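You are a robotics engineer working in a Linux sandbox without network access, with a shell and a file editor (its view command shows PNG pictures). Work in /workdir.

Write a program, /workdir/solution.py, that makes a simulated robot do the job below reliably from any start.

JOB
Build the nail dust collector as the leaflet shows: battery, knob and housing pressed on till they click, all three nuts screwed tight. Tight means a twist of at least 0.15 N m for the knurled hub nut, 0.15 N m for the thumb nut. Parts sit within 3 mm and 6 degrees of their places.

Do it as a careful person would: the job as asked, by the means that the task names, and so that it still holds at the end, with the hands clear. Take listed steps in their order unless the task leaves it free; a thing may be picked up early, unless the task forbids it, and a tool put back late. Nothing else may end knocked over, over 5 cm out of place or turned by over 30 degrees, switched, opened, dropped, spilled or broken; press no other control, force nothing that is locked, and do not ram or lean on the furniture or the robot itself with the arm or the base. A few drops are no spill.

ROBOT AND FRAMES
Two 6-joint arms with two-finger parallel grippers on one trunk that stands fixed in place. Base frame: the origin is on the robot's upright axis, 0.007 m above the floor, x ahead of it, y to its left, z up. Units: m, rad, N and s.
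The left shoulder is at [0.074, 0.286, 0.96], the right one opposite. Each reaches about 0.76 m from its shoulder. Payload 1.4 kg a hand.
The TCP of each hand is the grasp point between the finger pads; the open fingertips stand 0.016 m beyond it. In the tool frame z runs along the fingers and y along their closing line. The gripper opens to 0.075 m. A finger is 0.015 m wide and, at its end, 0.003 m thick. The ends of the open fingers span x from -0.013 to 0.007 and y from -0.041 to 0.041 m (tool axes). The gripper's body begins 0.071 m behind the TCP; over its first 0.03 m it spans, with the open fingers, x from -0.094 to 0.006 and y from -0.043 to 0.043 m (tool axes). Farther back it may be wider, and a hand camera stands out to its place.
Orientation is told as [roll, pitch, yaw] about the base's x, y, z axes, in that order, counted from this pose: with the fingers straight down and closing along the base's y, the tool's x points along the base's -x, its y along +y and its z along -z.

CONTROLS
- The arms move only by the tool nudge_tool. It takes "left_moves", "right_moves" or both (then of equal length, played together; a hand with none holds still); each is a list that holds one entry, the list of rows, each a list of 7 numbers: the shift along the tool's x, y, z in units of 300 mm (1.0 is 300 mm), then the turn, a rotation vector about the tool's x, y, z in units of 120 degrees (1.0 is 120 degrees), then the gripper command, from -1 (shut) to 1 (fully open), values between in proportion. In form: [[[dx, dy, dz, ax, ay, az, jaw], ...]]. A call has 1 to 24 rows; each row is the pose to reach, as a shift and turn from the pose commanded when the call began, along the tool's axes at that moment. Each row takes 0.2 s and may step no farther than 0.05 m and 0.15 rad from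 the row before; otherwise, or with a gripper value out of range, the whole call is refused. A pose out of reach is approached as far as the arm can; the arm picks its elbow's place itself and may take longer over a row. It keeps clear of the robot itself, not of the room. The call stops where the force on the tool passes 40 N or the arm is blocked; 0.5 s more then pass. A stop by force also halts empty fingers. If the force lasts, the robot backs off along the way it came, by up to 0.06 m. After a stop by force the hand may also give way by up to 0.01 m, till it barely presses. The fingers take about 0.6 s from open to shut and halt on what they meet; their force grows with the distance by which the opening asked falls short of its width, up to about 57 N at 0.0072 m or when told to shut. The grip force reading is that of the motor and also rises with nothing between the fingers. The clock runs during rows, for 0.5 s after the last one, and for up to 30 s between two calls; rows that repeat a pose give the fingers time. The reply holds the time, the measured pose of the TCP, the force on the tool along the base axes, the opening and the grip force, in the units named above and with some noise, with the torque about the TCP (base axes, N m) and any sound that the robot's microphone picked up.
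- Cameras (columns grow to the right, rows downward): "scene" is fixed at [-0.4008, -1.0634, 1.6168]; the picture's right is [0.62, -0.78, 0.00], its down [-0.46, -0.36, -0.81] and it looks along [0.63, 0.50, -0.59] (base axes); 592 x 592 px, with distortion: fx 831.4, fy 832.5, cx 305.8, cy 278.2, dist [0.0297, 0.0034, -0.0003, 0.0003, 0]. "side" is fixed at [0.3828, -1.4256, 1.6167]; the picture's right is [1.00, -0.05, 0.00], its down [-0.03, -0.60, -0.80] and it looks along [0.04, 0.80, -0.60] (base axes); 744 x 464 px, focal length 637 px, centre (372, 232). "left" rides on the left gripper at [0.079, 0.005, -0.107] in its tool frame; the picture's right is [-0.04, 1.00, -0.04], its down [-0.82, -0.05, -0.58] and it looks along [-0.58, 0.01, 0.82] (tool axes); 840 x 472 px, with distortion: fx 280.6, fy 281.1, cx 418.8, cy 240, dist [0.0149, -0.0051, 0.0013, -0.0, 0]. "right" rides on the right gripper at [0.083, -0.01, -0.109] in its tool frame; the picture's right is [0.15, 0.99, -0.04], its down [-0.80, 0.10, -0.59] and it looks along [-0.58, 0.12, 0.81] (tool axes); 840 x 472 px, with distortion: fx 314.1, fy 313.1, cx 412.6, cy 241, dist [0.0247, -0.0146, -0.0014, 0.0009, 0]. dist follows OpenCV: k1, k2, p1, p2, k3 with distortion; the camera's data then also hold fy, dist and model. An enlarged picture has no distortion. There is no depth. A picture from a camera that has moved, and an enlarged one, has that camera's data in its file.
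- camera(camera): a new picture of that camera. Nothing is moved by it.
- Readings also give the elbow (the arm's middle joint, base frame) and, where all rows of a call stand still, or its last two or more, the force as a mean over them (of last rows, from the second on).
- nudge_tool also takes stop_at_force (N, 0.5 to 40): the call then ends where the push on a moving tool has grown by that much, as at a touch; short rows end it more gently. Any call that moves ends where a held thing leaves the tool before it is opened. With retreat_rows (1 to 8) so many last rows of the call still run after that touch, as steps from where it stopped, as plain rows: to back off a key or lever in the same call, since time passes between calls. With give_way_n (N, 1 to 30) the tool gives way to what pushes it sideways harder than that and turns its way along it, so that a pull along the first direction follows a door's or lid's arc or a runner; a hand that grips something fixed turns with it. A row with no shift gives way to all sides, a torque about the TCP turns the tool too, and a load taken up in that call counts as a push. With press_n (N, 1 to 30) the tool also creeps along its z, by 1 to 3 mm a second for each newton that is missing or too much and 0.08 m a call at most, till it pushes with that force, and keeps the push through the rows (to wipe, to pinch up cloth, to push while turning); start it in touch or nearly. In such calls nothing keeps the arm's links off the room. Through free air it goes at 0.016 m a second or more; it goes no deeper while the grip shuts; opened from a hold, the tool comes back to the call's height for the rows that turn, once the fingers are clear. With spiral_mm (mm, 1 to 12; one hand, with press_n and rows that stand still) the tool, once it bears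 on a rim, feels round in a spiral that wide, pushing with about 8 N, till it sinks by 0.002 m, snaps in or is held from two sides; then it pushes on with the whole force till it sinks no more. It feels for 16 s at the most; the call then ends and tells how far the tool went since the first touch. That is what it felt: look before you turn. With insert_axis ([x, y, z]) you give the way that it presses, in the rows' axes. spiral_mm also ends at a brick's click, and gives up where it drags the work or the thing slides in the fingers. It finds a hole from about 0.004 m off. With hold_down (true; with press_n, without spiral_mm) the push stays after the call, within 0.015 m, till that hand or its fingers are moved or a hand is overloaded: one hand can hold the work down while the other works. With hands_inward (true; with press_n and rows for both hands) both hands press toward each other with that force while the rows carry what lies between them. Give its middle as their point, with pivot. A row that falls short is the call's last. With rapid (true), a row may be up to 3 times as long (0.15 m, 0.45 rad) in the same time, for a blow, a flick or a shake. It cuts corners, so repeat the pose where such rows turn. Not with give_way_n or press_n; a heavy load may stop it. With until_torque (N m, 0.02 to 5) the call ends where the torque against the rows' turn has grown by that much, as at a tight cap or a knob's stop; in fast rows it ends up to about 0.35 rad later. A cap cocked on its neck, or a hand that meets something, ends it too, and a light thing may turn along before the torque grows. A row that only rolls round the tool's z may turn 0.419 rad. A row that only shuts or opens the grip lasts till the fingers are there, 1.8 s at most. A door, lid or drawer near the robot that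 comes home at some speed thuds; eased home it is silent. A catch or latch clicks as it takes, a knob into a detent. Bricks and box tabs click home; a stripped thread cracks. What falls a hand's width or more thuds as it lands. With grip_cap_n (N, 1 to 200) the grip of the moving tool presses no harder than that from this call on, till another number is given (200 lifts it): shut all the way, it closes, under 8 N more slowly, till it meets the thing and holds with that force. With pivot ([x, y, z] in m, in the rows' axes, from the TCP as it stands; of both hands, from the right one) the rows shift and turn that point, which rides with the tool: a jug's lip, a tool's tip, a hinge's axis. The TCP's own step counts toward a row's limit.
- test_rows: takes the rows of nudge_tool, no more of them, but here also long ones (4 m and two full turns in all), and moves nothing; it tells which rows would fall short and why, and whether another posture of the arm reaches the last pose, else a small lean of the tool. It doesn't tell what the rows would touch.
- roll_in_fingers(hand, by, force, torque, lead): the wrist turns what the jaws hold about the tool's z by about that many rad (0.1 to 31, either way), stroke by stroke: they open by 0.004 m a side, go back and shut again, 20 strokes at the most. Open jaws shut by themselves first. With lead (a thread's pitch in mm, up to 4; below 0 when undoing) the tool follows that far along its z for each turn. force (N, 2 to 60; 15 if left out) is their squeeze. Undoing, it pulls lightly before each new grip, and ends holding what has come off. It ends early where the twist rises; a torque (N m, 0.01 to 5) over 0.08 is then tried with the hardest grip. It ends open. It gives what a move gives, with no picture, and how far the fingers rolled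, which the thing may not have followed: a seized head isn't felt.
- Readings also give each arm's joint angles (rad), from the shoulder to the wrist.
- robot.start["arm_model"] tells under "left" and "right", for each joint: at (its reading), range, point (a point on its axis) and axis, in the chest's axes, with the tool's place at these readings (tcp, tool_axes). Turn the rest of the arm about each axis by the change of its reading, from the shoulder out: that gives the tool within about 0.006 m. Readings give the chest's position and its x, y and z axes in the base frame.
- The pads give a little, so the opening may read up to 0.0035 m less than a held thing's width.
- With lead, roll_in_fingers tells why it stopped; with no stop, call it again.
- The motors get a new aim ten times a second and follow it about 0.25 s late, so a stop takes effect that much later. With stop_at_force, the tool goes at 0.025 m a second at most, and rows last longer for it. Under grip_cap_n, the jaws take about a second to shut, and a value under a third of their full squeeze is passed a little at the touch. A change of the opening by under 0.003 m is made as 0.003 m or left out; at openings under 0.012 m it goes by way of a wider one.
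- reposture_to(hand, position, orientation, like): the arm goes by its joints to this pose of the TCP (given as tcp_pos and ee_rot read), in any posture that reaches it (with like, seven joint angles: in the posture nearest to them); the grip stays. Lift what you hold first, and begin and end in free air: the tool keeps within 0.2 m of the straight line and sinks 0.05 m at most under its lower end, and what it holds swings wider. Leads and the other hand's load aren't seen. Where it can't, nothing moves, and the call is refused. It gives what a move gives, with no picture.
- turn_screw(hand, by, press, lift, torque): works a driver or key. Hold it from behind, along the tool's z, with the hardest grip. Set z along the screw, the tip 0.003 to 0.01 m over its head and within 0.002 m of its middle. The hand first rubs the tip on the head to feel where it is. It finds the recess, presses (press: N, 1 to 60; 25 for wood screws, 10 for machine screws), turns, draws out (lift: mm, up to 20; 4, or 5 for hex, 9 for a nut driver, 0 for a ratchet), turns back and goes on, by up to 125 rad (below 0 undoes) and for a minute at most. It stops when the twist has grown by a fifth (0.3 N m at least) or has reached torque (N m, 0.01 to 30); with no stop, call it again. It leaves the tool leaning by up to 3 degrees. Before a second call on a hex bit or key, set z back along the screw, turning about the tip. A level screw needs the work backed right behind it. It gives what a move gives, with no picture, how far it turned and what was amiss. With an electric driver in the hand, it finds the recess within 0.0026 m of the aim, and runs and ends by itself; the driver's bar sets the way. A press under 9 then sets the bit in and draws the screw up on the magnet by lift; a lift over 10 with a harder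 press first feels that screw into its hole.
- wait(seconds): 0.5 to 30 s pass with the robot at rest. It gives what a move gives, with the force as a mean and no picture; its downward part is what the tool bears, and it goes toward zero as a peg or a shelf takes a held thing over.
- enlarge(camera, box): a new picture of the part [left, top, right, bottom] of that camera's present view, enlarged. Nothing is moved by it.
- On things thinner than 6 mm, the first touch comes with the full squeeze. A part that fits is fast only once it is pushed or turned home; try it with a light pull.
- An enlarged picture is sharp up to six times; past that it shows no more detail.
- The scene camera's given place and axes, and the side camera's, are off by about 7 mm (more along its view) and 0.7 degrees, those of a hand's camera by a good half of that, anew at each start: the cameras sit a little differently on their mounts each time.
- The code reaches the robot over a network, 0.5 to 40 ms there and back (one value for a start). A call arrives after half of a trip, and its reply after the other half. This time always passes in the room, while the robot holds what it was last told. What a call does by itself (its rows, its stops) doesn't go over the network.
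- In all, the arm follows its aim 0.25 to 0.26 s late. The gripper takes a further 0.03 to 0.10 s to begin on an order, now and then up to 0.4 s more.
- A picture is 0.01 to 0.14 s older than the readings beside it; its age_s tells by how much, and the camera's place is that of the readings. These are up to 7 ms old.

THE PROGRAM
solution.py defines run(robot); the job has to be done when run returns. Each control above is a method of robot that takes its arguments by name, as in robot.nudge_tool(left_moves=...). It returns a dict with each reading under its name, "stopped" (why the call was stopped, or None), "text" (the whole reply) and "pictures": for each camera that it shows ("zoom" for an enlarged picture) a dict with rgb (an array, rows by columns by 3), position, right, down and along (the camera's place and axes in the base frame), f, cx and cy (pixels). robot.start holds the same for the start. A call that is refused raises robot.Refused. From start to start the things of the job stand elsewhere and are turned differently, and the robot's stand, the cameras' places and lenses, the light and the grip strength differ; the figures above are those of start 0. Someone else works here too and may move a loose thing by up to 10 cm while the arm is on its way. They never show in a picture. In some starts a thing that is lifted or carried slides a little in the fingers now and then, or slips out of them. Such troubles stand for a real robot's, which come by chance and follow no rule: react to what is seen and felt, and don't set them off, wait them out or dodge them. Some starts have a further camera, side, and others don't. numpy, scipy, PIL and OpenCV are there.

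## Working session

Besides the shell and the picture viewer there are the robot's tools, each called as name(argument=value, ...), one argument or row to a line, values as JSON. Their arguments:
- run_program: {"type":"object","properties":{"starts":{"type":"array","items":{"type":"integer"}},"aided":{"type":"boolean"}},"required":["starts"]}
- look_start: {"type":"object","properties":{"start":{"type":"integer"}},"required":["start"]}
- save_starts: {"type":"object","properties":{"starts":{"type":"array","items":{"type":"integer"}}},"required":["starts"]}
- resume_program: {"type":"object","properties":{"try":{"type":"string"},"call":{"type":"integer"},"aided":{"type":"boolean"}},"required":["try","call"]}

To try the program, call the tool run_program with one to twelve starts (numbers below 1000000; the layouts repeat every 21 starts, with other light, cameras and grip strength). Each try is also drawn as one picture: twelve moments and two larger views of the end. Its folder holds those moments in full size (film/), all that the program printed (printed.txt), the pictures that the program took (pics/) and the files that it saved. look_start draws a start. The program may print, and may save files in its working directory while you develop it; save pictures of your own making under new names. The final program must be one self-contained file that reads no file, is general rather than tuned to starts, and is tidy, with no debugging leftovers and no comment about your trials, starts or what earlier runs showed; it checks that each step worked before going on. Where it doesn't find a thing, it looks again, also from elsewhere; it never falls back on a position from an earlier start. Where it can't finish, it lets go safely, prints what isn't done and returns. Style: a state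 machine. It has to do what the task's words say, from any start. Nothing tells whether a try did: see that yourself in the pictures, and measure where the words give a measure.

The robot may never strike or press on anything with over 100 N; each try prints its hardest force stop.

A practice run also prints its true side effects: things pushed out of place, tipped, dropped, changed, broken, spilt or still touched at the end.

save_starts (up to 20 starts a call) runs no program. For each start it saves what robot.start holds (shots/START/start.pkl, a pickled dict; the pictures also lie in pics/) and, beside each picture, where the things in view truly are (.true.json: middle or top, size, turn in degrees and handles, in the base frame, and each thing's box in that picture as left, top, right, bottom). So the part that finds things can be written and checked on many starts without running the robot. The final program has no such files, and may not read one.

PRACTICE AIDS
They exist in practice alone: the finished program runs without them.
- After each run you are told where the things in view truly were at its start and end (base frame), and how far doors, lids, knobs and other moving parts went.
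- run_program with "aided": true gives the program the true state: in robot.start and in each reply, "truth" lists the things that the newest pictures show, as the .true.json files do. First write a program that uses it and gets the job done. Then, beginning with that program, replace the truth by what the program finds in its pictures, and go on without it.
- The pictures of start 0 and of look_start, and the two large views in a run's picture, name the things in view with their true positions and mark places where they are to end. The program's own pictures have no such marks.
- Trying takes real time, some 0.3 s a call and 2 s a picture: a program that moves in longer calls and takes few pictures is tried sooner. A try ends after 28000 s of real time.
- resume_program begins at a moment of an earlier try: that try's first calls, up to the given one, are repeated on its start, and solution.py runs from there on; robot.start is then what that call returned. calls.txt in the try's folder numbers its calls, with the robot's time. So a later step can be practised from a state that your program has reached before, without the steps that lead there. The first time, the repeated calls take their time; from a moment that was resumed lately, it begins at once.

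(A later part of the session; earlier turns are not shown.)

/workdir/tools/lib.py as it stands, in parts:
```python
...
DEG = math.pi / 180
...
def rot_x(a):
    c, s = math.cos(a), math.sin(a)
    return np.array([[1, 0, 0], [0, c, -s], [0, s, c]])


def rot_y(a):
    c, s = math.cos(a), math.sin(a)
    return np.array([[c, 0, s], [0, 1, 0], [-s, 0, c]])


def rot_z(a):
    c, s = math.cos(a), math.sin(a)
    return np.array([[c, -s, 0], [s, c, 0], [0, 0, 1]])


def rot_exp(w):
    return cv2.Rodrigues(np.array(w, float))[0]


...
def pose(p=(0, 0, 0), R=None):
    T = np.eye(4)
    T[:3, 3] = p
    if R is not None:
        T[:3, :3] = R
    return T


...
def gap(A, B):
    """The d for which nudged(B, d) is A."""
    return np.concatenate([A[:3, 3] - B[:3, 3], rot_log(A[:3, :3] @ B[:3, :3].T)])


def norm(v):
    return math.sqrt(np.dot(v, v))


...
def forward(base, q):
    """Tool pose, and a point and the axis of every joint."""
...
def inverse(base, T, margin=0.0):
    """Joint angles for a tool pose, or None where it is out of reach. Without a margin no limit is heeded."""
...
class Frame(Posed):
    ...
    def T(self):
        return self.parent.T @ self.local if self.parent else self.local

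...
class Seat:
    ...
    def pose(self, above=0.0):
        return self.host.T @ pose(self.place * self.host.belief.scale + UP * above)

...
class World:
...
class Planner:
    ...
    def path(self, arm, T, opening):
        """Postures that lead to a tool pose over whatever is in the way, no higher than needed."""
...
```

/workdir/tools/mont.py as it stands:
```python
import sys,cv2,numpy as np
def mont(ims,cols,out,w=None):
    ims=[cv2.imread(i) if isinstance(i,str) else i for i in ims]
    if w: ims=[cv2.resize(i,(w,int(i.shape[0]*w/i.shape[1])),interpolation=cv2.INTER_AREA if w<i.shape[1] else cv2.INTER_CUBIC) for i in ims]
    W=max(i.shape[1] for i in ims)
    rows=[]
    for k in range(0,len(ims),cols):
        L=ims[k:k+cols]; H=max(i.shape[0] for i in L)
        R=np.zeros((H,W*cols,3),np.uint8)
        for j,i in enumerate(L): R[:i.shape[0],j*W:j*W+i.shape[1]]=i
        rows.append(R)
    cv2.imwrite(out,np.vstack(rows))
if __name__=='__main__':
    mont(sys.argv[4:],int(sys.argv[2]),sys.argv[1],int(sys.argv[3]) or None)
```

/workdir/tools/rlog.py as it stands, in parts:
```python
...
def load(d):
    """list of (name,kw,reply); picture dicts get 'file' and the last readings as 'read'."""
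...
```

```bash
cd /workdir && python3 -c "
import json
d=json.load(open('shots/4/pics/000_scene.true.json'))
print(d.keys())
for t in d['things']: print(t)
"; ls shots/4/pics; cat exp/e1.py exp/simple.py
```

```text
dict_keys(['time_s', 'things'])
{'name': 'collector chassis', 'centre': [0.467, -0.175, 0.754], 'size': [0.185, 0.13, 0.041], 'yaw': -81.0, 'tilt': 0, 'foot_top_z': [0.734, 0.775], 'box': [288, 236, 378, 313]}
{'name': 'fan damper', 'centre': [0.348, -0.048, 0.748], 'size': [0.013, 0.013, 0.01], 'yaw': -39.0, 'tilt': 0, 'foot_top_z': [0.742, 0.753], 'box': [264, 226, 271, 233]}
{'name': 'fan damper', 'centre': [0.272, 0.083, 0.748], 'size': [0.013, 0.013, 0.01], 'yaw': -9.0, 'tilt': 0, 'foot_top_z': [0.742, 0.753], 'box': [229, 190, 235, 197]}
{'name': 'fan damper', 'centre': [0.321, 0.248, 0.739], 'size': [0.013, 0.013, 0.01], 'yaw': 123.0, 'tilt': 0, 'foot_top_z': [0.734, 0.744]}
{'name': 'fan damper', 'centre': [0.28, -0.001, 0.748], 'size': [0.013, 0.013, 0.01], 'yaw': 99.0, 'tilt': 0, 'foot_top_z': [0.742, 0.753], 'box': [232, 213, 239, 221]}
{'name': 'fan motor', 'centre': [0.305, -0.166, 0.756], 'size': [0.089, 0.089, 0.044], 'yaw': -120.0, 'tilt': 0, 'foot_top_z': [0.734, 0.778], 'box': [217, 254, 277, 296]}
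{'name': 'impeller', 'centre': [0.502, 0.01, 0.751], 'size': [0.087, 0.084, 0.017], 'yaw': 10.0, 'tilt': 0, 'foot_top_z': [0.742, 0.759], 'box': [318, 195, 359, 222]}
{'name': 'pleated filter', 'centre': [0.524, -0.373, 0.754], 'size': [0.106, 0.106, 0.024], 'yaw': 6.0, 'tilt': 0, 'foot_top_z': [0.742, 0.766], 'box': [340, 319, 418, 380]}
{'name': 'top grille', 'centre': [0.567, -0.52, 0.751], 'size': [0.115, 0.148, 0.017], 'yaw': -70.0, 'tilt': 0, 'foot_top_z': [0.742, 0.759], 'box': [369, 383, 478, 473]}
{'name': 'battery pack', 'centre': [0.439, -0.394, 0.758], 'size': [0.031, 0.043, 0.041], 'yaw': -72.0, 'tilt': 90, 'foot_top_z': [0.742, 0.774], 'box': [312, 339, 345, 375]}
{'name': 'speed knob', 'centre': [0.295, -0.464, 0.741], 'size': [0.02, 0.02, 0.015], 'yaw': -3.0, 'tilt': 0, 'foot_top_z': [0.734, 0.749], 'box': [235, 397, 248, 412]}
{'name': 'knurled hub nut', 'centre': [0.363, -0.294, 0.74], 'size': [0.02, 0.02, 0.011], 'yaw': 122.0, 'tilt': 0, 'foot_top_z': [0.734, 0.745], 'box': [274, 315, 286, 327]}
{'name': 'fan housing', 'centre': [0.508, 0.148, 0.784], 'size': [0.115, 0.148, 0.083], 'yaw': 25.0, 'tilt': 0, 'foot_top_z': [0.742, 0.826], 'box': [301, 127, 371, 194]}
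{'name': 'thumb nut', 'centre': [0.397, -0.666, 0.74], 'size': [0.021, 0.021, 0.012], 'yaw': 132.0, 'tilt': 0, 'foot_top_z': [0.734, 0.746], 'box': [311, 522, 327, 542]}
{'name': 'thumb nut', 'centre': [0.528, -0.652, 0.74], 'size': [0.021, 0.021, 0.012], 'yaw': 153.0, 'tilt': 0, 'foot_top_z': [0.734, 0.746], 'box': [406, 506, 424, 526]}
{'name': 'fan board', 'centre': [0.408, 0.078, 0.738], 'size': [0.291, 0.291, 0.008], 'yaw': -82.0, 'tilt': 0, 'foot_top_z': [0.734, 0.742], 'box': [220, 156, 374, 248]}
000_left.json
000_left.png
000_left.true.json
000_right.json
000_right.png
000_right.true.json
000_scene.json
000_scene.png
000_scene.true.json
000_side.json
000_side.png
000_side.true.json

def run(robot):
    robot = Recorder(robot); rng = np.random.default_rng(1)
    A = {h: SArm(robot, h) for h in ('left', 'right')}
    for h, a in A.items():
        p = robot.start['pictures'][h]; a.M = inv(a.T) @ campose(p); a.p = p
    def px(a, T, X):
        c = apply(inv(T @ a.M), X); return np.array([a.p['cx'], a.p['cy']]) + a.p['f'] * c[:2] / c[2], c[2]
    def views(a, t, n, zr):
        X = np.array(t['centre']); out = []
        for _ in range(20000):
            p = X + [rng.uniform(-.2, .1), rng.uniform(-.15, .15), 0]; p[2] = rng.uniform(*zr)
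            if p[0] < .25: continue
            T = pose(p, hand_axes(heading(p - a.base) + rng.uniform(-1.6, 1.6), rng.uniform(-.3, .6), rng.normal() * .2))
            q = inverse(a.base, T, .05)
            if q is None or (T @ a.M)[2, 3] < .9: continue
            u, z = px(a, T, X)
            if z > 0 and 300 < u[0] < 520 and 90 < u[1] < 150: out.append((q[5], T))
            if len(out) == n: break
        return [T for _, T in sorted(out, key=lambda x: x[0])]
    def shoot(a, t):
        u, z = px(a, a.T, np.array(t['centre'])); r = a.p['f'] * max(t['size']) * .5 / z + 22
        robot.enlarge(camera=a.h, box=[int(max(0, u[0] - r)), int(max(0, u[1] - r)), int(min(840, u[0] + r)), int(min(472, u[1] + r))])
    A['left'].go(pose([.3, .4, 1], hand_axes(0, .3)))
    a = A['right']; truth = robot.start['truth']
    for t in truth:
        if 'board' in t['name'] or (t['name'] == 'fan damper' and norm(np.array(t['centre'])[:2] - a.base[:2]) > .45): continue
        n = 40 if 'chassis' in t['name'] else 3 if t['size'][0] < .025 else 6
        for T in views(a, t, n, (.87, .98) if t['size'][0] > .1 else (.85, .88)):
            a.go(T); print(robot.n + 1, t['name'], (gap(a.T, T) * 1e3).round(1)); shoot(a, t)
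    for yaw in (-1.57, -.78, 0, .78, 1.57):
        for jaw in (1, -1):
            a.go(pose([.4, -.4, .9], hand_axes(yaw)), jaw)
            for cam in ('scene', 'side'):
                p = robot.start['pictures'][cam]; c = apply(inv(campose(p)), a.T[:3, 3] + UP * (.09 if jaw > 0 else .03)); u = np.array([p['cx'], p['cy']]) + p['f'] * c[:2] / c[2]; r = p['f'] * (.15 if jaw > 0 else .06) / c[2]
                try: robot.enlarge(camera=cam, box=[int(u[0] - r), int(u[1] - r), int(u[0] + r), int(u[1] + r)]); print(robot.n, cam, yaw, jaw)
                except robot.Refused as e: print(e)
    print('real', robot.real)

class SArm:
    def __init__(s, robot, h):
        s.robot, s.h = robot, h; s.sg = 1 if h == 'right' else -1
        s.base = np.array([.06, -.3 * s.sg, .96]); s.jaw = 1; s.read(robot.start); s.aim = s.T
    def read(s, r):
        s.r = r; j = r[s.h + '_joint angles']
        s.q = np.array([s.sg * j[0], j[1], j[3], j[4], s.sg * (j[5] - math.pi / 2), s.sg * j[6]])
        a = r[s.h + '_ee_rot']
        s.T = pose(r[s.h + '_tcp_pos'], rot_z(a[2]) @ rot_y(a[1]) @ rot_x(a[0]) @ rot_y(math.pi))
    def rows(s, Ts, jaw=None, **k):
        if jaw is not None: s.jaw = jaw
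        for i in range(0, len(Ts), 18):
            A = inv(s.aim)
            rows = [[*((A @ T)[:3, 3] / .3), *(rot_log((A @ T)[:3, :3]) / (120 * DEG)), s.jaw] for T in Ts[i:i + 18]]
            s.read(s.robot.nudge_tool(**{s.h + '_moves': [np.array(rows).tolist()]}, **k))
            s.aim = Ts[i:i + 18][-1]
            if s.r['stopped']: print('STOP', s.r['stopped']); s.aim = s.T; return
    def go(s, T, jaw=None, **k):
        q0, q1 = inverse(s.base, s.aim, -.15), inverse(s.base, T)
        for n in range(1, 200):
            Ts = [forward(s.base, q0 + (q1 - q0) * t)[0] for t in np.linspace(0, 1, n + 1)]
            if all(norm(gap(a, b)[:3]) < .048 and norm(gap(a, b)[3:]) < .145 for a, b in zip(Ts, Ts[1:])): break
        s.rows(Ts[1:], jaw, **k)
def campose(p): return pose(p['position'], np.array([p['right'], p['down'], p['along']]).T)
```

```bash
cd /workdir && python3 tools/mont.py /tmp/m.png 3 620 runs/004_start0/pics/00[1-6]_zoom.png; python3 - <<'E'
import sys; sys.path.insert(0,'tools')
from lib import *
import pickle
for s in list(range(22))+[24,31,42,1008]:
    st=pickle.load(open(f'shots/{s}/start.pkl','rb'))
    class R: start=st
    w=World(R)
    print(s,[ (np.round(a.camera.given[:3,3]*1e3), np.round(a.camera.given[:3,2],2), round(a.camera.whole.f)) for a in w.arms], [(c.name,round(c.whole.f),tuple(c.whole.size.tolist())) for c in w.fixed])
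E
```

```text
0 [(array([  79.,    6., -106.]), array([-0.58,  0.01,  0.82]), 281), (array([  82.,  -10., -108.]), array([-0.58,  0.12,  0.81]), 314)] [('scene', 831, (592, 592)), ('side', 637, (744, 464))]
1 [(array([  88.,   11., -107.]), array([-0.61, -0.01,  0.79]), 282), (array([  88.,   -8., -105.]), array([-0.59,  0.1 ,  0.8 ]), 253)] [('scene', 498, (592, 592)), ('side', 637, (744, 464))]
2 [(array([  90.,   11., -108.]), array([-0.6 , -0.08,  0.79]), 307), (array([  81.,   -3., -103.]), array([-0.56,  0.1 ,  0.83]), 314)] [('scene', 772, (592, 592)), ('side', 583, (744, 464))]
3 [(array([  84.,    8., -107.]), array([-0.64, -0.05,  0.76]), 272), (array([  76.,   -6., -102.]), array([-0.55,  0.1 ,  0.83]), 303)] [('scene', 715, (592, 592)), ('side', 573, (744, 464))]
4 [(array([  81.,   12., -108.]), array([-0.6 , -0.02,  0.8 ]), 282), (array([  82.,  -10., -104.]), array([-0.61,  0.09,  0.79]), 252)] [('scene', 563, (592, 592)), ('side', 520, (744, 464))]
5 [(array([  77.,    3., -103.]), array([-0.55, -0.07,  0.83]), 267), (array([  77.,   -2., -104.]), array([-0.61,  0.09,  0.79]), 324)] [('scene', 536, (592, 592)), ('side', 637, (744, 464))]
6 [(array([  86.,   13., -107.]), array([-0.58, -0.04,  0.81]), 284), (array([  76.,  -13., -103.]), array([-0.63, -0.  ,  0.78]), 267)] [('scene', 645, (592, 592)), ('side', 637, (744, 464))]
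7 [(array([  76.,    8., -103.]), array([-0.67, -0.  ,  0.75]), 297), (array([  79.,  -12., -107.]), array([-0.58,  0.12,  0.8 ]), 297)] [('scene', 602, (592, 592)), ('side', 637, (744, 464))]
8 [(array([  83.,    4., -107.]), array([-0.62, -0.05,  0.79]), 270), (array([  86.,   -3., -107.]), array([-0.67,  0.06,  0.74]), 245)] [('scene', 831, (592, 592)), ('side', 637, (744, 464))]
9 [(array([  85.,    6., -103.]), array([-0.61, -0.03,  0.79]), 257), (array([  81.,   -9., -106.]), array([-0.57,  0.08,  0.82]), 306)] [('scene', 737, (592, 592)), ('side', 508, (744, 464))]
10 [(array([  81.,   13., -105.]), array([-0.59, -0.11,  0.8 ]), 292), (array([  82.,   -5., -105.]), array([-0.54,  0.01,  0.84]), 299)] [('scene', 557, (592, 592)), ('side', 432, (744, 464))]
11 [(array([  89.,    4., -109.]), array([-0.6 , -0.07,  0.8 ]), 301), (array([  81.,   -6., -107.]), array([-0.6 ,  0.01,  0.8 ]), 276)] [('scene', 652, (592, 592)), ('side', 598, (744, 464))]
12 [(array([  80.,    7., -107.]), array([-0.66, -0.04,  0.75]), 297), (array([  87.,   -8., -106.]), array([-0.61,  0.05,  0.79]), 276)] [('scene', 783, (592, 592)), ('side', 637, (744, 464))]
13 [(array([  83.,   14., -104.]), array([-0.66, -0.04,  0.75]), 279), (array([  81.,   -4., -105.]), array([-0.66,  0.08,  0.74]), 304)] [('scene', 652, (592, 592)), ('side', 608, (744, 464))]
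14 [(array([  89.,    6., -107.]), array([-0.62, -0.09,  0.78]), 273), (array([  84.,   -8., -107.]), array([-0.59,  0.01,  0.81]), 284)] [('scene', 571, (592, 592)), ('side', 635, (744, 464))]
15 [(array([  84.,    8., -105.]), array([-0.67, -0.05,  0.74]), 304), (array([  85.,   -5., -105.]), array([-0.63,  0.01,  0.78]), 302)] [('scene', 799, (592, 592)), ('side', 586, (744, 464))]
16 [(array([  82.,   11., -103.]), array([-0.67, -0.05,  0.74]), 340), (array([  82.,   -5., -103.]), array([-0.66,  0.05,  0.75]), 295)] [('scene', 605, (592, 592)), ('side', 637, (744, 464))]
17 [(array([  86.,   14., -105.]), array([-0.59, -0.04,  0.81]), 298), (array([  78.,  -11., -102.]), array([-0.58,  0.12,  0.8 ]), 257)] [('scene', 526, (592, 592)), ('side', 540, (744, 464))]
18 [(array([  78.,    4., -104.]), array([-0.63, -0.  ,  0.77]), 316), (array([  75.,  -11., -102.]), array([-0.59,  0.07,  0.81]), 280)] [('scene', 799, (592, 592)), ('side', 637, (744, 464))]
19 [(array([  85.,   13., -103.]), array([-0.63,  0.  ,  0.78]), 312), (array([  84.,   -7., -104.]), array([-0.62,  0.01,  0.78]), 291)] [('scene', 552, (592, 592)), ('side', 637, (744, 464))]
20 [(array([  85.,    5., -107.]), array([-0.58, -0.12,  0.8 ]), 243), (array([  80.,   -4., -102.]), array([-0.59,  0.  ,  0.81]), 320)] [('scene', 697, (592, 592)), ('side', 565, (744, 464))]
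21 [(array([  81.,    7., -107.]), array([-0.62, -0.09,  0.78]), 273), (array([  86.,  -12., -107.]), array([-0.57,  0.  ,  0.82]), 293)] [('scene', 638, (592, 592)), ('side', 476, (744, 464))]
24 [(array([  86.,    4., -108.]), array([-0.63, -0.05,  0.77]), 320), (array([  76.,   -4., -102.]), array([-0.66,  0.13,  0.74]), 292)] [('scene', 770, (592, 592)), ('side', 637, (744, 464))]
31 [(array([  82.,    7., -107.]), array([-0.57, -0.12,  0.81]), 333), (array([  79.,  -11., -102.]), array([-0.62,  0.13,  0.77]), 301)] [('scene', 569, (592, 592)), ('side', 637, (744, 464))]
42 [(array([  81.,   10., -105.]), array([-0.65, -0.13,  0.75]), 309), (array([  85.,  -13., -106.]), array([-0.59,  0.04,  0.81]), 325)] [('scene', 631, (592, 592)), ('side', 500, (744, 464))]
1008 [(array([  81.,    7., -108.]), array([-0.54, -0.02,  0.84]), 314), (array([  88.,   -6., -106.]), array([-0.55,  0.04,  0.83]), 249)] [('scene', 654, (592, 592)), ('side', 480, (744, 464))]
```

View /tmp/m.png

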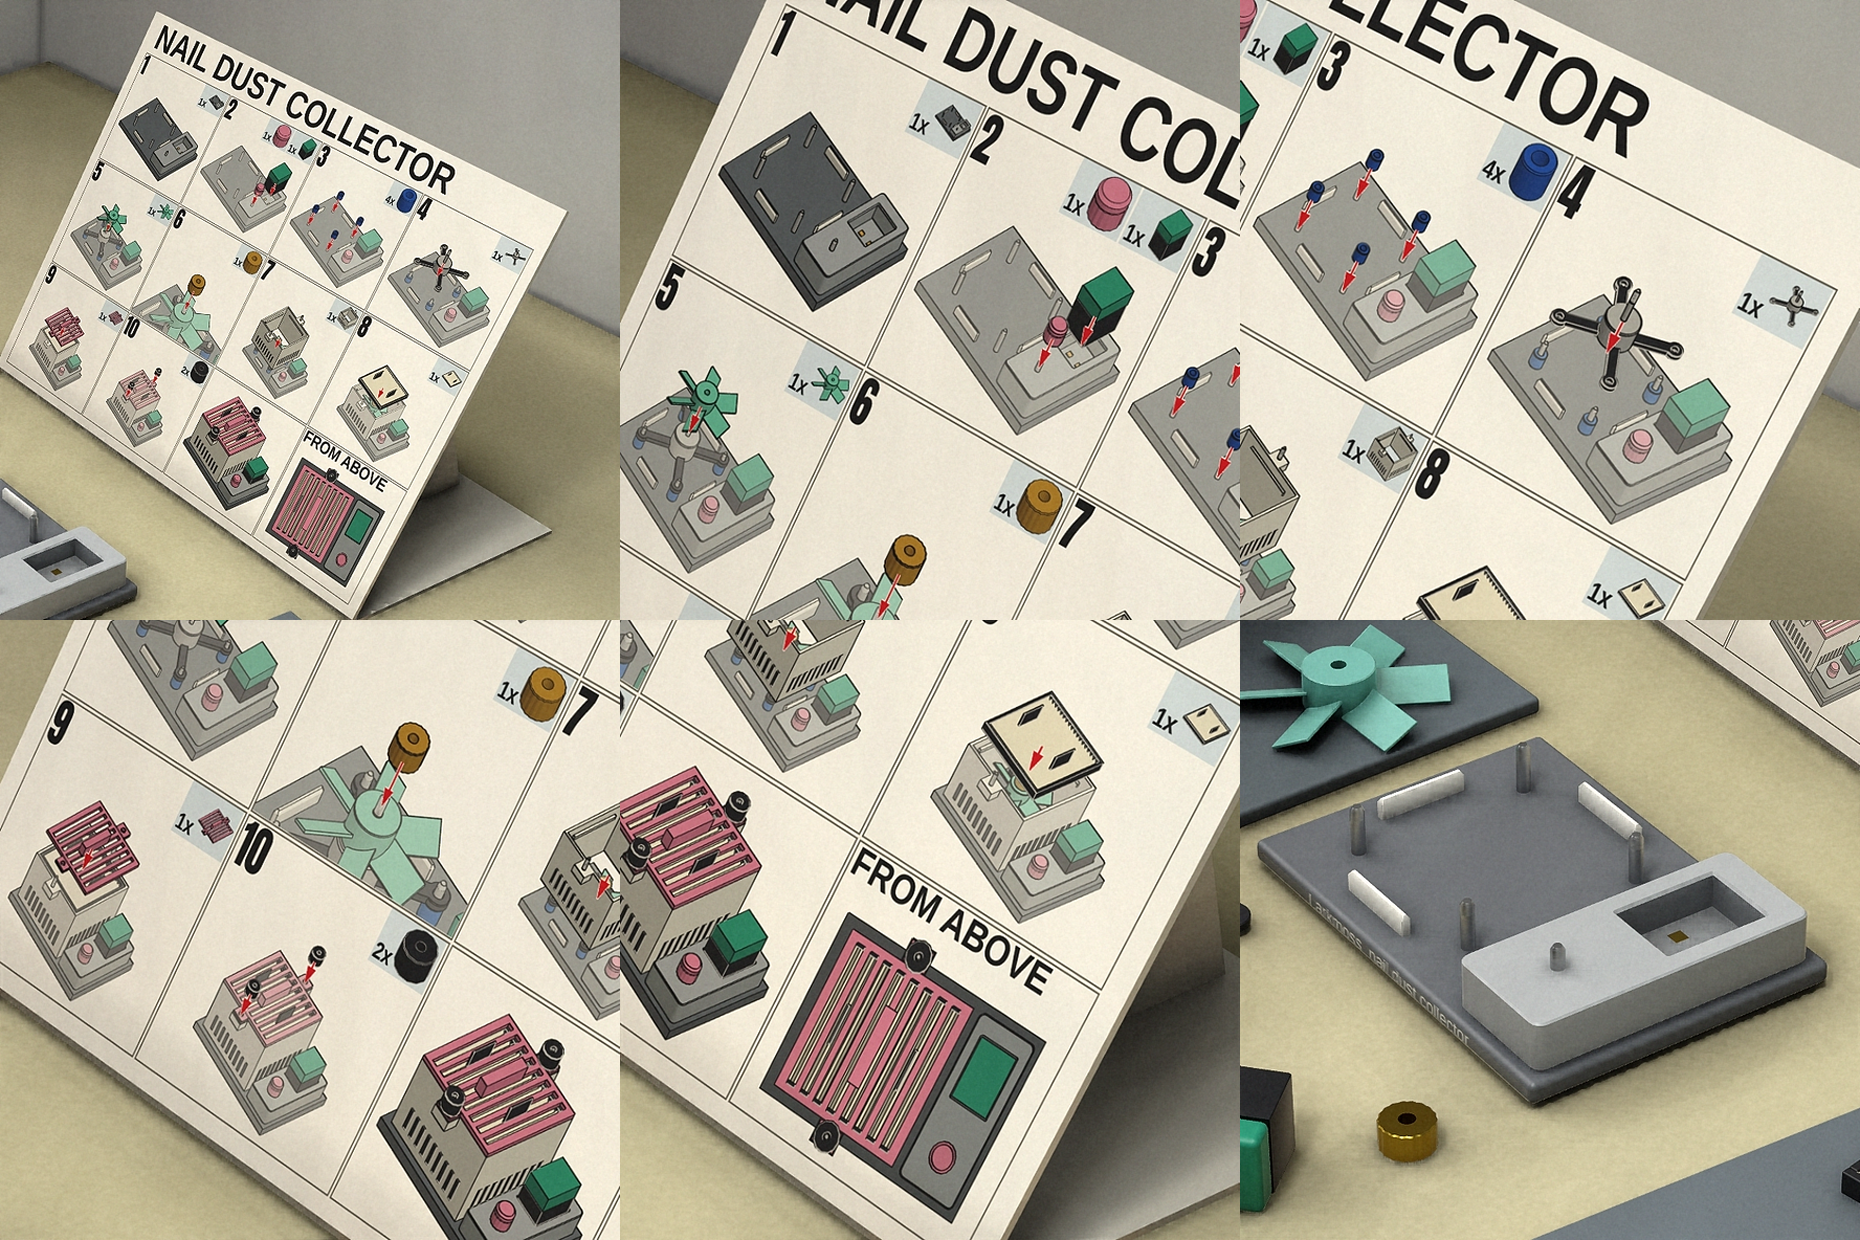

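```bash
cd /workdir && export OMP_NUM_THREADS=1; python3 - <<'E'
import sys; sys.path.insert(0,'tools')
from lib import *
import rlog
for d in ['009_start12','009_start4','010_start12','010_start19','010_start4']:
    L=rlog.load(d)
    for i,(n,kw,r) in enumerate(L):
        if 'heard' in r or 'snap' in r.get('text','') or 'click' in r.get('text',''): print(d,i,n,r.get('heard'),{k:v for k,v in kw.items() if 'moves' not in k})
L=rlog.load('010_start19')
print(L[39][2]['text'][:2000]); print(L[40][2].keys(), L[40][2]['text'][:500])
for i in (36,38,40,42,44,55,84,86,89):
    print(i,[ (t['name'],t['centre'],t['foot_top_z'],t['tilt']) for t in L[i][2]['truth'] if t['name'] in('fan housing','collector chassis')])
E
python3 tools/show.py 010_start13 3 600 2 4 6 7 8 010_start19 21 23 24 54; ls runs/010_start19
```

```text
009_start12 33 nudge_tool snap {'press_n': 16, 'insert_axis': [-0.007398725054411755, 0.009962655470541775, 0.9999229992172121]}
009_start4 44 nudge_tool snap {'press_n': 16, 'insert_axis': [0.008238960174146357, -0.009342973990200296, 0.9999224111761208]}
time: 32.5
left_tcp_pos: [0.2976, 0.3993, 1.0003]
left_ee_rot: [0.007, -0.298, -0.002]
left_contact_force: [0.0, 0.3, -0.4]
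left_mean force: [0.1, -0.16, -0.02]
left_ft_torque: [0.0, 0.01, 0.01]
left_gripper_width: 0.075
left_grip_force: 0.0
left_joint angles: [-0.401, -0.155, 0.0, 1.876, 1.141, 1.463, -0.387]
left_elbow: [0.0412, 0.2922, 1.221]
right_tcp_pos: [0.5604, -0.2192, 0.816]
right_ee_rot: [0.059, -0.494, 1.452]
right_contact_force: [5.5, -0.9, 9.8]
right_mean force: [3.67, -1.02, 7.68]
right_ft_torque: [-0.06, 0.18, 0.04]
right_gripper_width: 0.0065
right_grip_force: 58.4
right_joint angles: [0.079, 1.084, 0.0, 0.834, 1.185, 1.075, -1.379]
right_elbow: [0.3119, -0.2799, 1.0839]
right joints allow a turn about the tool's z of: [0.524, -0.524]
chest position: [-0.0, -0.0001, 0.9601]
chest axes: [[1.0, 0.0, 0.0002], [0.0, 1.0, 0.0], [-0.0002, 0.0, 1.0]]
dict_keys(['stopped', 'text', '1.42 times; it has an f, cx and cy of its own', 'truth', 'pictures']) 1.42 times; it has an f, cx and cy of its own
36 [('collector chassis', [0.507, -0.207, 0.752], [0.731, 0.772], 0), ('fan housing', [0.509, -0.181, 0.79], [0.747, 0.834], 1)]
38 [('collector chassis', [0.507, -0.207, 0.752], [0.731, 0.772], 0), ('fan housing', [0.509, -0.182, 0.789], [0.746, 0.831], 0)]
40 [('collector chassis', [0.507, -0.207, 0.752], [0.731, 0.772], 0), ('fan housing', [0.509, -0.181, 0.786], [0.742, 0.83], 1)]
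42 [('collector chassis', [0.507, -0.207, 0.752], [0.731, 0.772], 0), ('fan housing', [0.509, -0.181, 0.786], [0.742, 0.83], 1)]
44 [('collector chassis', [0.507, -0.207, 0.752], [0.731, 0.772], 0), ('fan housing', [0.509, -0.181, 0.786], [0.742, 0.829], 1)]
55 [('collector chassis', [0.507, -0.207, 0.752], [0.731, 0.772], 0), ('fan housing', [0.508, -0.181, 0.786], [0.744, 0.828], 0)]
84 [('collector chassis', [0.507, -0.207, 0.752], [0.731, 0.772], 0), ('fan housing', [0.508, -0.181, 0.786], [0.744, 0.828], 0)]
86 [('collector chassis', [0.507, -0.207, 0.752], [0.731, 0.772], 0), ('fan housing', [0.508, -0.181, 0.786], [0.744, 0.828], 0)]
89 [('collector chassis', [0.507, -0.207, 0.752], [0.731, 0.772], 0), ('fan housing', [0.508, -0.181, 0.786], [0.744, 0.828], 0)]
calls.txt
film
film.png
fits.pkl
log.pkl
my.txt
pics
printed.txt
solution.py
```

View /tmp/m.png

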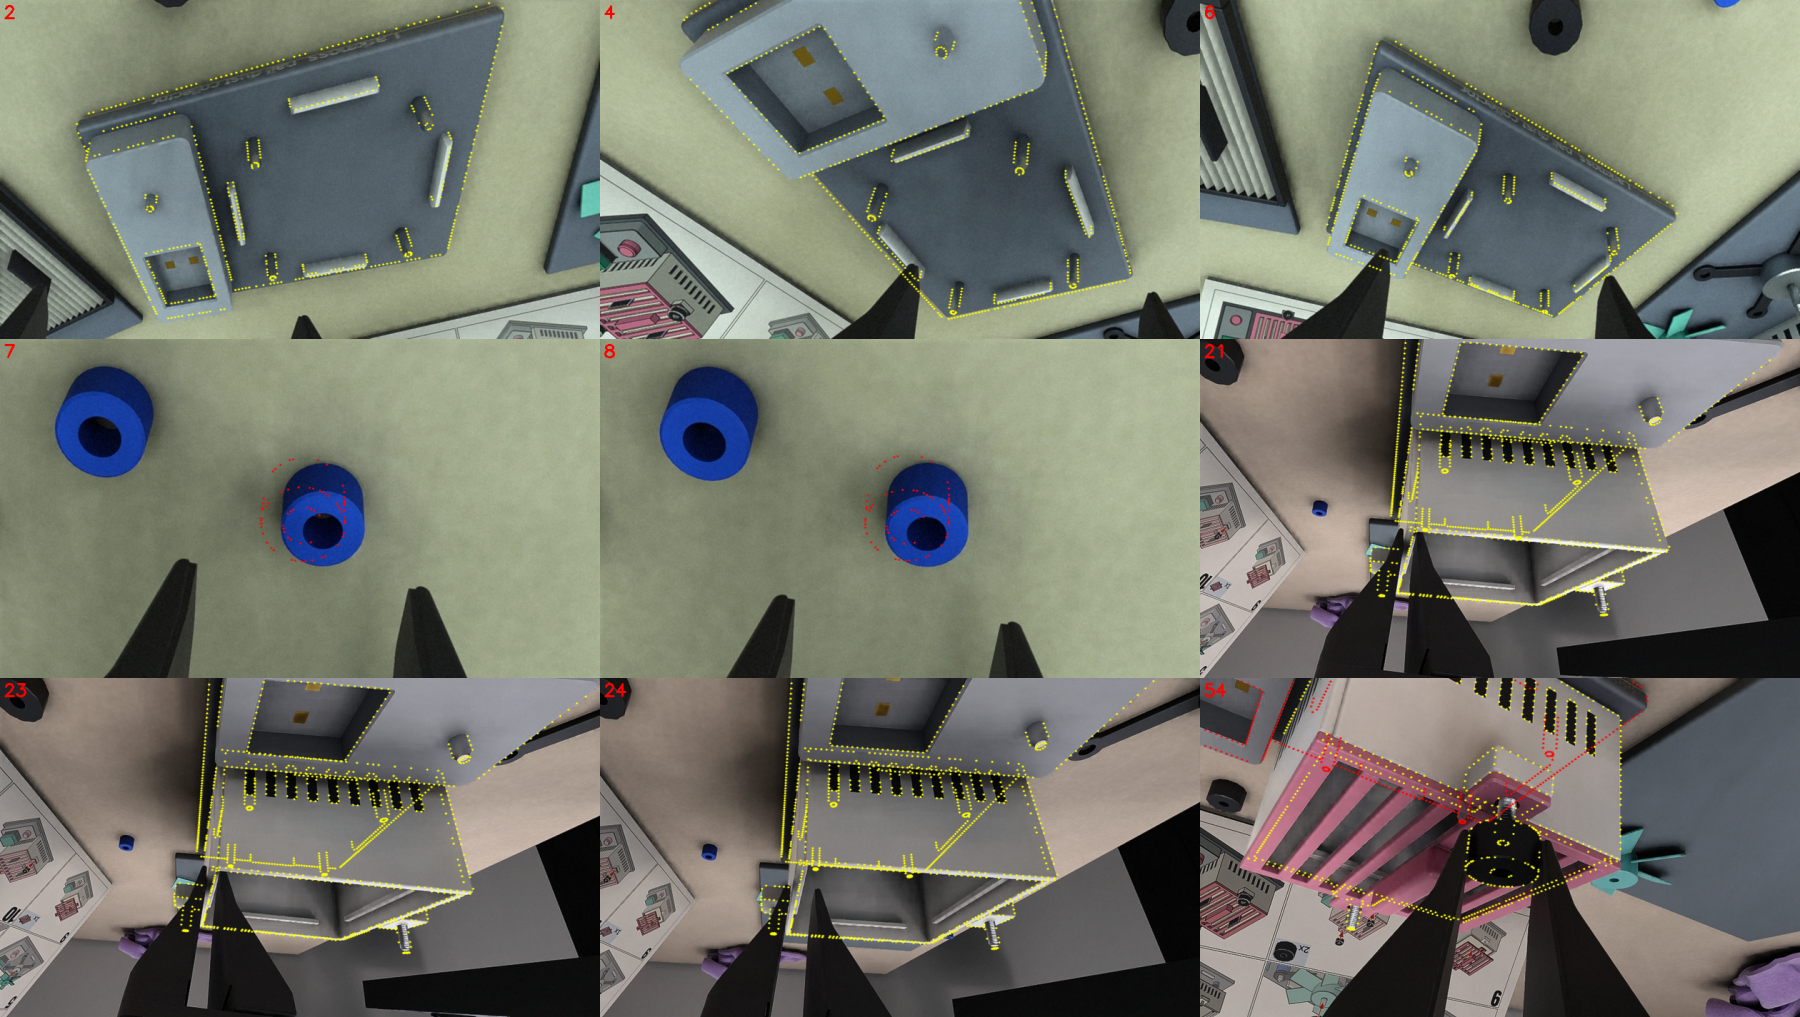

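```bash
cd /workdir && export OMP_NUM_THREADS=1; python3 - <<'E'
import sys; sys.path.insert(0,'tools')
from lib import *
import rlog
np.set_printoptions(precision=1,suppress=True,linewidth=200,sign=' ',floatmode='fixed')
L=rlog.load('010_start4')
st=L[0][2]
def rd(r):
    a=r['right_ee_rot']; return pose(r['right_tcp_pos'],rot_z(a[2])@rot_y(a[1])@rot_x(a[0])@rot_y(math.pi))
base=np.array([.06,-.3,.96]); aim=rd(st); T=aim
for i,(n,kw,r) in enumerate(L[1:75],1):
    if n=='nudge_tool' and 'right_moves' in kw:
        row=np.array(kw['right_moves'][0][-1]); new=aim@pose(row[:3]*.3,rot_exp(row[3:6]*120*DEG)); T2=rd(r)
        q=lambda X: inverse(base,X,None)*1e3
        if norm(gap(new,aim)[:3])<.04: print(i,len(kw['right_moves'][0]),'%.1f'%r['time'],'cmd',gap(new,aim)[:3]*1e3,'got',gap(T2,T)[:3]*1e3,'| dq',q(new)-q(aim),'got',q(T2)-q(T),'lag',q(new)-q(T2), 'S' if r['stopped'] else '')
        aim=new if not r['stopped'] else T2; T=T2
E
```

```text
13 1 12.2 cmd [ 10.6   0.2 -22.5] got [  9.3   0.4 -23.4] | dq [-21.1  60.8 -10.7 -56.7   0.9 -12.6] got [-19.4  69.4 -19.5 -46.4  -1.4  -9.4] lag [-2.8 -1.5  4.7 -9.2 -2.7 -2.1] 
15 1 13.1 cmd [ 0.9  0.7 -9.6] got [ 2.2  1.4 -8.6] | dq [ -0.2  12.6  17.6 -42.7   0.5  -2.8] got [ -3.1   9.7  16.9 -44.7  -1.8  -1.1] lag [ 0.1  1.4  5.4 -7.2 -0.4 -3.7] 
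17 1 13.8 cmd [-1.6 -0.1 -4.7] got [-1.9  0.2 -5.0] | dq [  4.1  10.1   4.1 -10.4   1.5  -0.2] got [  4.0   7.3   9.8 -17.2  -1.8  -3.0] lag [ 0.1  4.2 -0.3 -0.4  3.0 -1.0] 
19 1 16.4 cmd [ 0.0  0.0  0.0] got [ 0.4  0.6 -0.8] | dq [ 0.0  0.0  0.0  0.0  0.0  0.0] got [ 0.9  5.9 -6.9  3.0  1.9  0.9] lag [-0.8 -1.7  6.6 -3.5  1.0 -1.9] 
20 1 17.6 cmd [ 0.0  0.0  0.0] got [ 0.0 -0.1  0.2] | dq [ 0.0  0.0  0.0  0.0  0.0  0.0] got [-0.1 -0.7  0.4  0.3  0.0 -0.1] lag [-0.6 -1.0  6.2 -3.8  1.0 -1.7] 
21 1 18.4 cmd [ 0.0  0.0  0.0] got [ 0.0  0.0  0.0] | dq [ 0.0  0.0  0.0  0.0  0.0  0.0] got [ 0.0  0.0  0.0  0.0  0.0  0.0] lag [-0.6 -1.0  6.2 -3.8  1.0 -1.7] 
22 1 19.1 cmd [ 0.0  0.0  0.0] got [ 0.0  0.0  0.0] | dq [ 0.0  0.0  0.0  0.0  0.0  0.0] got [ 0.0  0.0  0.0  0.0  0.0  0.0] lag [-0.6 -1.0  6.2 -3.8  1.0 -1.7] 
23 1 19.9 cmd [ 0.0  0.0  0.0] got [ 0.0  0.0  0.0] | dq [ 0.0  0.0  0.0  0.0  0.0  0.0] got [ 0.0  0.0  0.0  0.0  0.0  0.0] lag [-0.6 -1.0  6.2 -3.8  1.0 -1.7] 
24 1 20.6 cmd [ 0.0  0.0  0.0] got [ 0.0  0.0  0.0] | dq [ 0.0  0.0  0.0  0.0  0.0  0.0] got [ 0.0  0.0  0.0  0.0  0.0  0.0] lag [-0.6 -1.0  6.2 -3.8  1.0 -1.7] 
25 1 21.3 cmd [ 0.0  0.0  0.0] got [ 0.0  0.0  0.0] | dq [ 0.0  0.0  0.0  0.0  0.0  0.0] got [ 0.0  0.0  0.0  0.0  0.0  0.0] lag [-0.6 -1.0  6.2 -3.8  1.0 -1.7] 
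26 1 22.1 cmd [ 0.0  0.0  0.0] got [ 0.0  0.0  0.0] | dq [ 0.0  0.0  0.0  0.0  0.0  0.0] got [ 0.0  0.0  0.0  0.0  0.0  0.0] lag [-0.6 -1.0  6.2 -3.8  1.0 -1.7] 
27 1 22.8 cmd [ 0.0  0.0  0.0] got [ 0.0  0.0  0.0] | dq [ 0.0  0.0  0.0  0.0  0.0  0.0] got [ 0.0  0.0  0.0  0.0  0.0  0.0] lag [-0.6 -1.0  6.2 -3.8  1.0 -1.7] 
28 1 23.5 cmd [ 0.0  0.0  0.0] got [ 0.0  0.0  0.0] | dq [ 0.0  0.0  0.0  0.0  0.0  0.0] got [ 0.0  0.0  0.0  0.0  0.0  0.0] lag [-0.6 -1.0  6.2 -3.8  1.0 -1.7] 
29 1 24.2 cmd [ 0.0  0.0  0.0] got [ 0.0  0.0  0.0] | dq [ 0.0  0.0  0.0  0.0  0.0  0.0] got [ 0.0  0.0  0.0  0.0  0.0  0.0] lag [-0.6 -1.0  6.2 -3.8  1.0 -1.7] 
30 1 25.0 cmd [ 0.0  0.0  0.0] got [ 0.0  0.0  0.0] | dq [ 0.0  0.0  0.0  0.0  0.0  0.0] got [ 0.0  0.0  0.0  0.0  0.0  0.0] lag [-0.6 -1.0  6.2 -3.8  1.0 -1.7] 
32 2 26.1 cmd [ 0.0 -0.0 30.0] got [-1.0 -1.1 27.2] | dq [ -0.0 -61.4 -24.6  86.0   0.0  -0.0] got [  0.3 -58.9 -15.7  76.6  -0.0   0.3] lag [-0.9 -3.5 -2.7  5.7  1.0 -2.0] 
36 1 28.6 cmd [ -2.6   3.9 -14.2] got [ -3.0   3.7 -13.3] | dq [  8.1  26.3  12.8 -33.5  -6.5   7.7] got [ 10.1  24.2  13.2 -30.6  -0.8  10.0] lag [-1.7  2.4 -2.1 -0.5 -8.1 -0.1] 
38 5 30.4 cmd [-0.0  0.0 -8.4] got [ 0.4  0.1 -3.8] | dq [  0.0  14.5   8.6 -23.1  -0.0   0.0] got [ 0.0 10.2 -2.5 -5.7  0.0 -2.0] lag [ -1.7   6.7   9.0 -17.9  -8.1   1.8] S
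40 10 31.6 cmd [  0.0   0.0 -18.5] got [ 0.1 -0.2  0.1] | dq [  0.0  33.6  16.2 -49.8  -0.0   0.0] got [-1.1 -0.2  0.0  0.1 -1.1  0.9] lag [  1.1  33.8  16.2 -50.0   1.1  -0.9] S
42 1 32.8 cmd [ 0.0  0.0  0.0] got [-1.0  0.9 -0.5] | dq [ 0.0  0.0  0.0  0.0  0.0  0.0] got [ 1.0 -3.4  8.3 -7.1 -4.9  0.1] lag [-1.0  3.4 -8.3  7.1  4.9 -0.1] 
43 2 33.8 cmd [-0.0  0.0 30.3] got [  0.6   0.1  29.4] | dq [  0.0 -47.5 -39.8  87.4  -0.0   0.0] got [ -0.3 -46.3 -39.1  83.4   0.1  -0.3] lag [-0.7  2.2 -9.0 11.0  4.8  0.3] 
47 1 37.0 cmd [ 11.1   2.8 -27.2] got [  8.6   3.5 -25.4] | dq [-14.7  70.4 -15.5 -61.3   8.0 -17.4] got [ -9.6  67.1 -16.3 -54.6   5.9 -16.5] lag [-2.0 12.3 -9.3  1.3 10.2 -4.0] 
49 1 37.8 cmd [  1.9   0.1 -11.3] got [  3.0   1.1 -10.9] | dq [ -3.4  23.2   4.7 -29.8   0.4  -0.7] got [ -2.5  26.0  -2.4 -27.0   5.8  -0.5] lag [-2.9  9.5 -2.1 -1.6  4.9 -4.2] 
51 1 38.6 cmd [-1.3 -0.4 -3.8] got [-0.2 -1.1 -4.6] | dq [ 0.7  6.5  4.3 -7.4 -3.5  0.6] got [ -1.7   4.8  11.0 -15.6  -2.0   0.3] lag [-0.6 11.2 -8.8  6.7  3.3 -3.9] 
53 1 40.6 cmd [ 0.0  0.0  0.0] got [ 0.0  0.4 -0.3] | dq [ 0.0  0.0  0.0  0.0  0.0  0.0] got [-0.2  4.9 -7.9  6.1 -1.8 -0.2] lag [-0.4  6.3 -0.9  0.6  5.1 -3.7] 
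54 1 41.3 cmd [ 0.0  0.0  0.0] got [ 0.0  0.0  0.0] | dq [ 0.0  0.0  0.0  0.0  0.0  0.0] got [ 0.0  0.0  0.0  0.0  0.0  0.0] lag [-0.4  6.3 -0.9  0.6  5.1 -3.7] 
56 2 42.4 cmd [ 0.0 -0.0 30.0] got [-0.4 -1.5 27.0] | dq [  0.0 -53.5 -28.3  81.8   0.0   0.0] got [ -0.9 -53.9 -14.7  68.5  -0.1  -0.9] lag [  0.5   6.7 -14.5  13.8   5.2  -2.8] 
60 1 45.8 cmd [ -1.6   0.7 -16.4] got [ -1.2   0.1 -15.3] | dq [  5.0  15.7  38.0 -53.2   8.2   4.4] got [  3.5  18.8  27.7 -43.2   9.2   7.6] lag [-0.3 -0.9  2.2 -1.9  9.3 -3.9] 
62 1 46.8 cmd [-0.8  0.5 -1.4] got [-1.9  0.2 -3.6] | dq [  2.1  -9.0  22.5 -20.4   2.0   2.0] got [  1.0  -6.8  27.6 -24.2  -1.3  -0.1] lag [ 0.8 -3.1 -3.0  2.0 12.7 -1.9] 
64 1 47.7 cmd [ 1.7  0.8  2.8] got [ 2.5  0.9  3.2] | dq [ 0.5 -5.0 -2.8 -0.4 -0.2  0.6] got [ 0.4 -6.8 -1.4 -4.3 -0.6 -1.8] lag [ 1.0 -1.2 -4.4  5.9 13.1  0.5] 
66 1 48.6 cmd [-0.8 -0.3 -0.5] got [-0.9 -0.2 -0.8] | dq [-0.0 -0.5  3.2 -0.2  0.5 -0.1] got [ 0.2 -1.6  6.5 -3.5  1.0  2.3] lag [ 0.7 -0.1 -7.7  9.3 12.6 -1.8] 
68 4 50.2 cmd [-0.0  0.0 -7.8] got [ 0.7 -0.7 -5.9] | dq [  0.0  11.6  10.1 -21.8   0.0   0.0] got [ -1.9   7.6   9.9 -20.8  -0.5  -2.0] lag [ 2.6  3.9 -7.4  8.3 13.2  0.2] 
70 8 51.7 cmd [  0.0   0.0 -15.9] got [-0.1  0.2 -1.1] | dq [ -0.0  25.8  17.0 -42.8  -0.0  -0.0] got [ 0.6 -0.7  5.7 -7.0  0.5  0.6] lag [  2.0  30.4   3.9 -27.6  12.7  -0.4] S
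72 1 52.7 cmd [ 0.0  0.0  0.0] got [ 0.1 -0.3 -0.3] | dq [ 0.0  0.0  0.0  0.0  0.0  0.0] got [ 1.0  1.7 -2.0  1.3  5.0  1.1] lag [-1.0 -1.7  2.0 -1.3 -5.0 -1.1] 
73 2 53.6 cmd [ 0.0 -0.0 30.3] got [-0.2  0.1 28.1] | dq [ -0.0 -42.3 -45.7  87.9   0.0  -0.0] got [  0.5 -35.6 -48.7  88.3   0.0  -1.4] lag [-1.5 -8.4  5.0 -1.7 -5.0  0.3] 
```

```bash
cd /workdir && export OMP_NUM_THREADS=1; python3 - <<'E'
import sys; sys.path.insert(0,'tools')
from lib import *
import rlog
np.set_printoptions(precision=2,suppress=True,linewidth=200,sign=' ',floatmode='fixed')
def rd(r):
    a=r['right_ee_rot']; return pose(r['right_tcp_pos'],rot_z(a[2])@rot_y(a[1])@rot_x(a[0])@rot_y(math.pi))
for d,rng in (('010_start4',range(13,24)),('010_start19',range(43,54))):
  L=rlog.load(d); st=L[0][2]
  base=np.array([.06,-.3,.96]); aim=rd(st); T=aim
  for i,(n,kw,r) in enumerate(L[1:75],1):
    if n=='nudge_tool' and 'right_moves' in kw:
        row=np.array(kw['right_moves'][0][-1]); new=aim@pose(row[:3]*.3,rot_exp(row[3:6]*120*DEG)); T2=rd(r)
        q=lambda X: inverse(base,X,None)*1e3
        _,p,ax=forward(base,q(T2)/1e3); J=np.vstack([np.cross(ax,T2[:3,3]-p).T,ax.T])
        tau=-J.T@np.array(r['right_contact_force']+r['right_ft_torque'])
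        if i in rng: print(i,'lag',q(new)-q(T2),'tau',tau,'tcp lag',gap(new,T2)[:3]*1e3)
        aim=new if not r['stopped'] else T2; T=T2
E
```

```text
13 lag [-2.85 -1.52  4.75 -9.20 -2.67 -2.09] tau [ 0.11  0.12 -0.43 -0.49 -0.03 -0.04] tcp lag [ 0.96  0.13 -0.78]
15 lag [ 0.06  1.43  5.45 -7.19 -0.41 -3.74] tau [-0.25  0.42  0.32  0.07  0.14 -0.05] tcp lag [-0.32 -0.53 -1.74]
17 lag [ 0.15  4.22 -0.29 -0.41  2.96 -0.97] tau [ 0.10  0.31  0.18 -0.01 -0.04  0.02] tcp lag [-0.00 -0.79 -1.41]
19 lag [-0.76 -1.66  6.59 -3.45  1.02 -1.87] tau [ 0.19  0.02 -0.30 -0.27 -0.07  0.02] tcp lag [-0.40 -1.39 -0.61]
20 lag [-0.61 -0.97  6.21 -3.76  1.01 -1.73] tau [-0.08  0.49  0.51  0.21  0.08 -0.02] tcp lag [-0.40 -1.29 -0.81]
21 lag [-0.61 -0.97  6.21 -3.76  1.01 -1.73] tau [-0.03  0.35  0.49  0.27 -0.02 -0.01] tcp lag [-0.40 -1.29 -0.81]
22 lag [-0.61 -0.97  6.21 -3.76  1.01 -1.73] tau [-0.28  0.76  0.87  0.42  0.12 -0.02] tcp lag [-0.40 -1.29 -0.81]
23 lag [-0.61 -0.97  6.21 -3.76  1.01 -1.73] tau [ 0.05  0.47  0.79  0.47 -0.03  0.04] tcp lag [-0.40 -1.29 -0.81]
43 lag [  3.58  18.67 -80.76  73.08  28.05 -10.95] tau [ 1.99 11.39  5.40 -0.74  0.15 -0.12] tcp lag [ 2.10 -2.80 10.00]
45 lag [  3.62  18.78 -86.79  84.05  27.10 -12.52] tau [ 2.20 10.84  5.29 -0.51  0.08 -0.06] tcp lag [ 1.01 -2.71 11.50]
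46 lag [  4.56  18.62 -95.49  93.97  28.81 -10.38] tau [ 1.60  9.67  4.86 -0.30  0.27 -0.05] tcp lag [ 0.72 -2.53 13.70]
47 lag [   4.49   18.88 -105.48  104.87   28.60  -11.02] tau [ 0.91  6.97  2.84 -1.04  0.29 -0.15] tcp lag [ 0.63 -2.54 16.10]
48 lag [   4.13   13.96 -105.18  108.12   26.82  -10.76] tau [ 1.10  6.03  2.42 -0.95  0.22 -0.17] tcp lag [ 0.24 -2.45 18.49]
49 lag [   4.31   13.16 -112.75  116.38   26.83  -10.55] tau [ 1.38  3.90  1.12 -1.14  0.18 -0.18] tcp lag [ 0.15 -2.37 20.79]
50 lag [   2.97   10.22 -114.47  118.87   24.12   -9.06] tau [ 0.89  2.91  0.50 -1.28  0.18 -0.21] tcp lag [ 0.16 -2.58 22.79]
51 lag [   1.60   10.80 -121.16  124.86   20.04   -8.67] tau [-0.09  1.40 -0.24 -1.17  0.27 -0.19] tcp lag [ 0.17 -2.60 24.39]
52 lag [   0.69   12.43 -131.76  133.19   15.10   -9.41] tau [-0.35  0.25 -0.99 -1.37  0.29 -0.28] tcp lag [ 0.48 -2.21 26.49]
53 lag [   1.49   13.54 -133.81  136.38   16.70   -9.70] tau [ 0.29  0.16  0.17  0.11 -0.08  0.02] tcp lag [ 0.08 -2.11 26.39]
```

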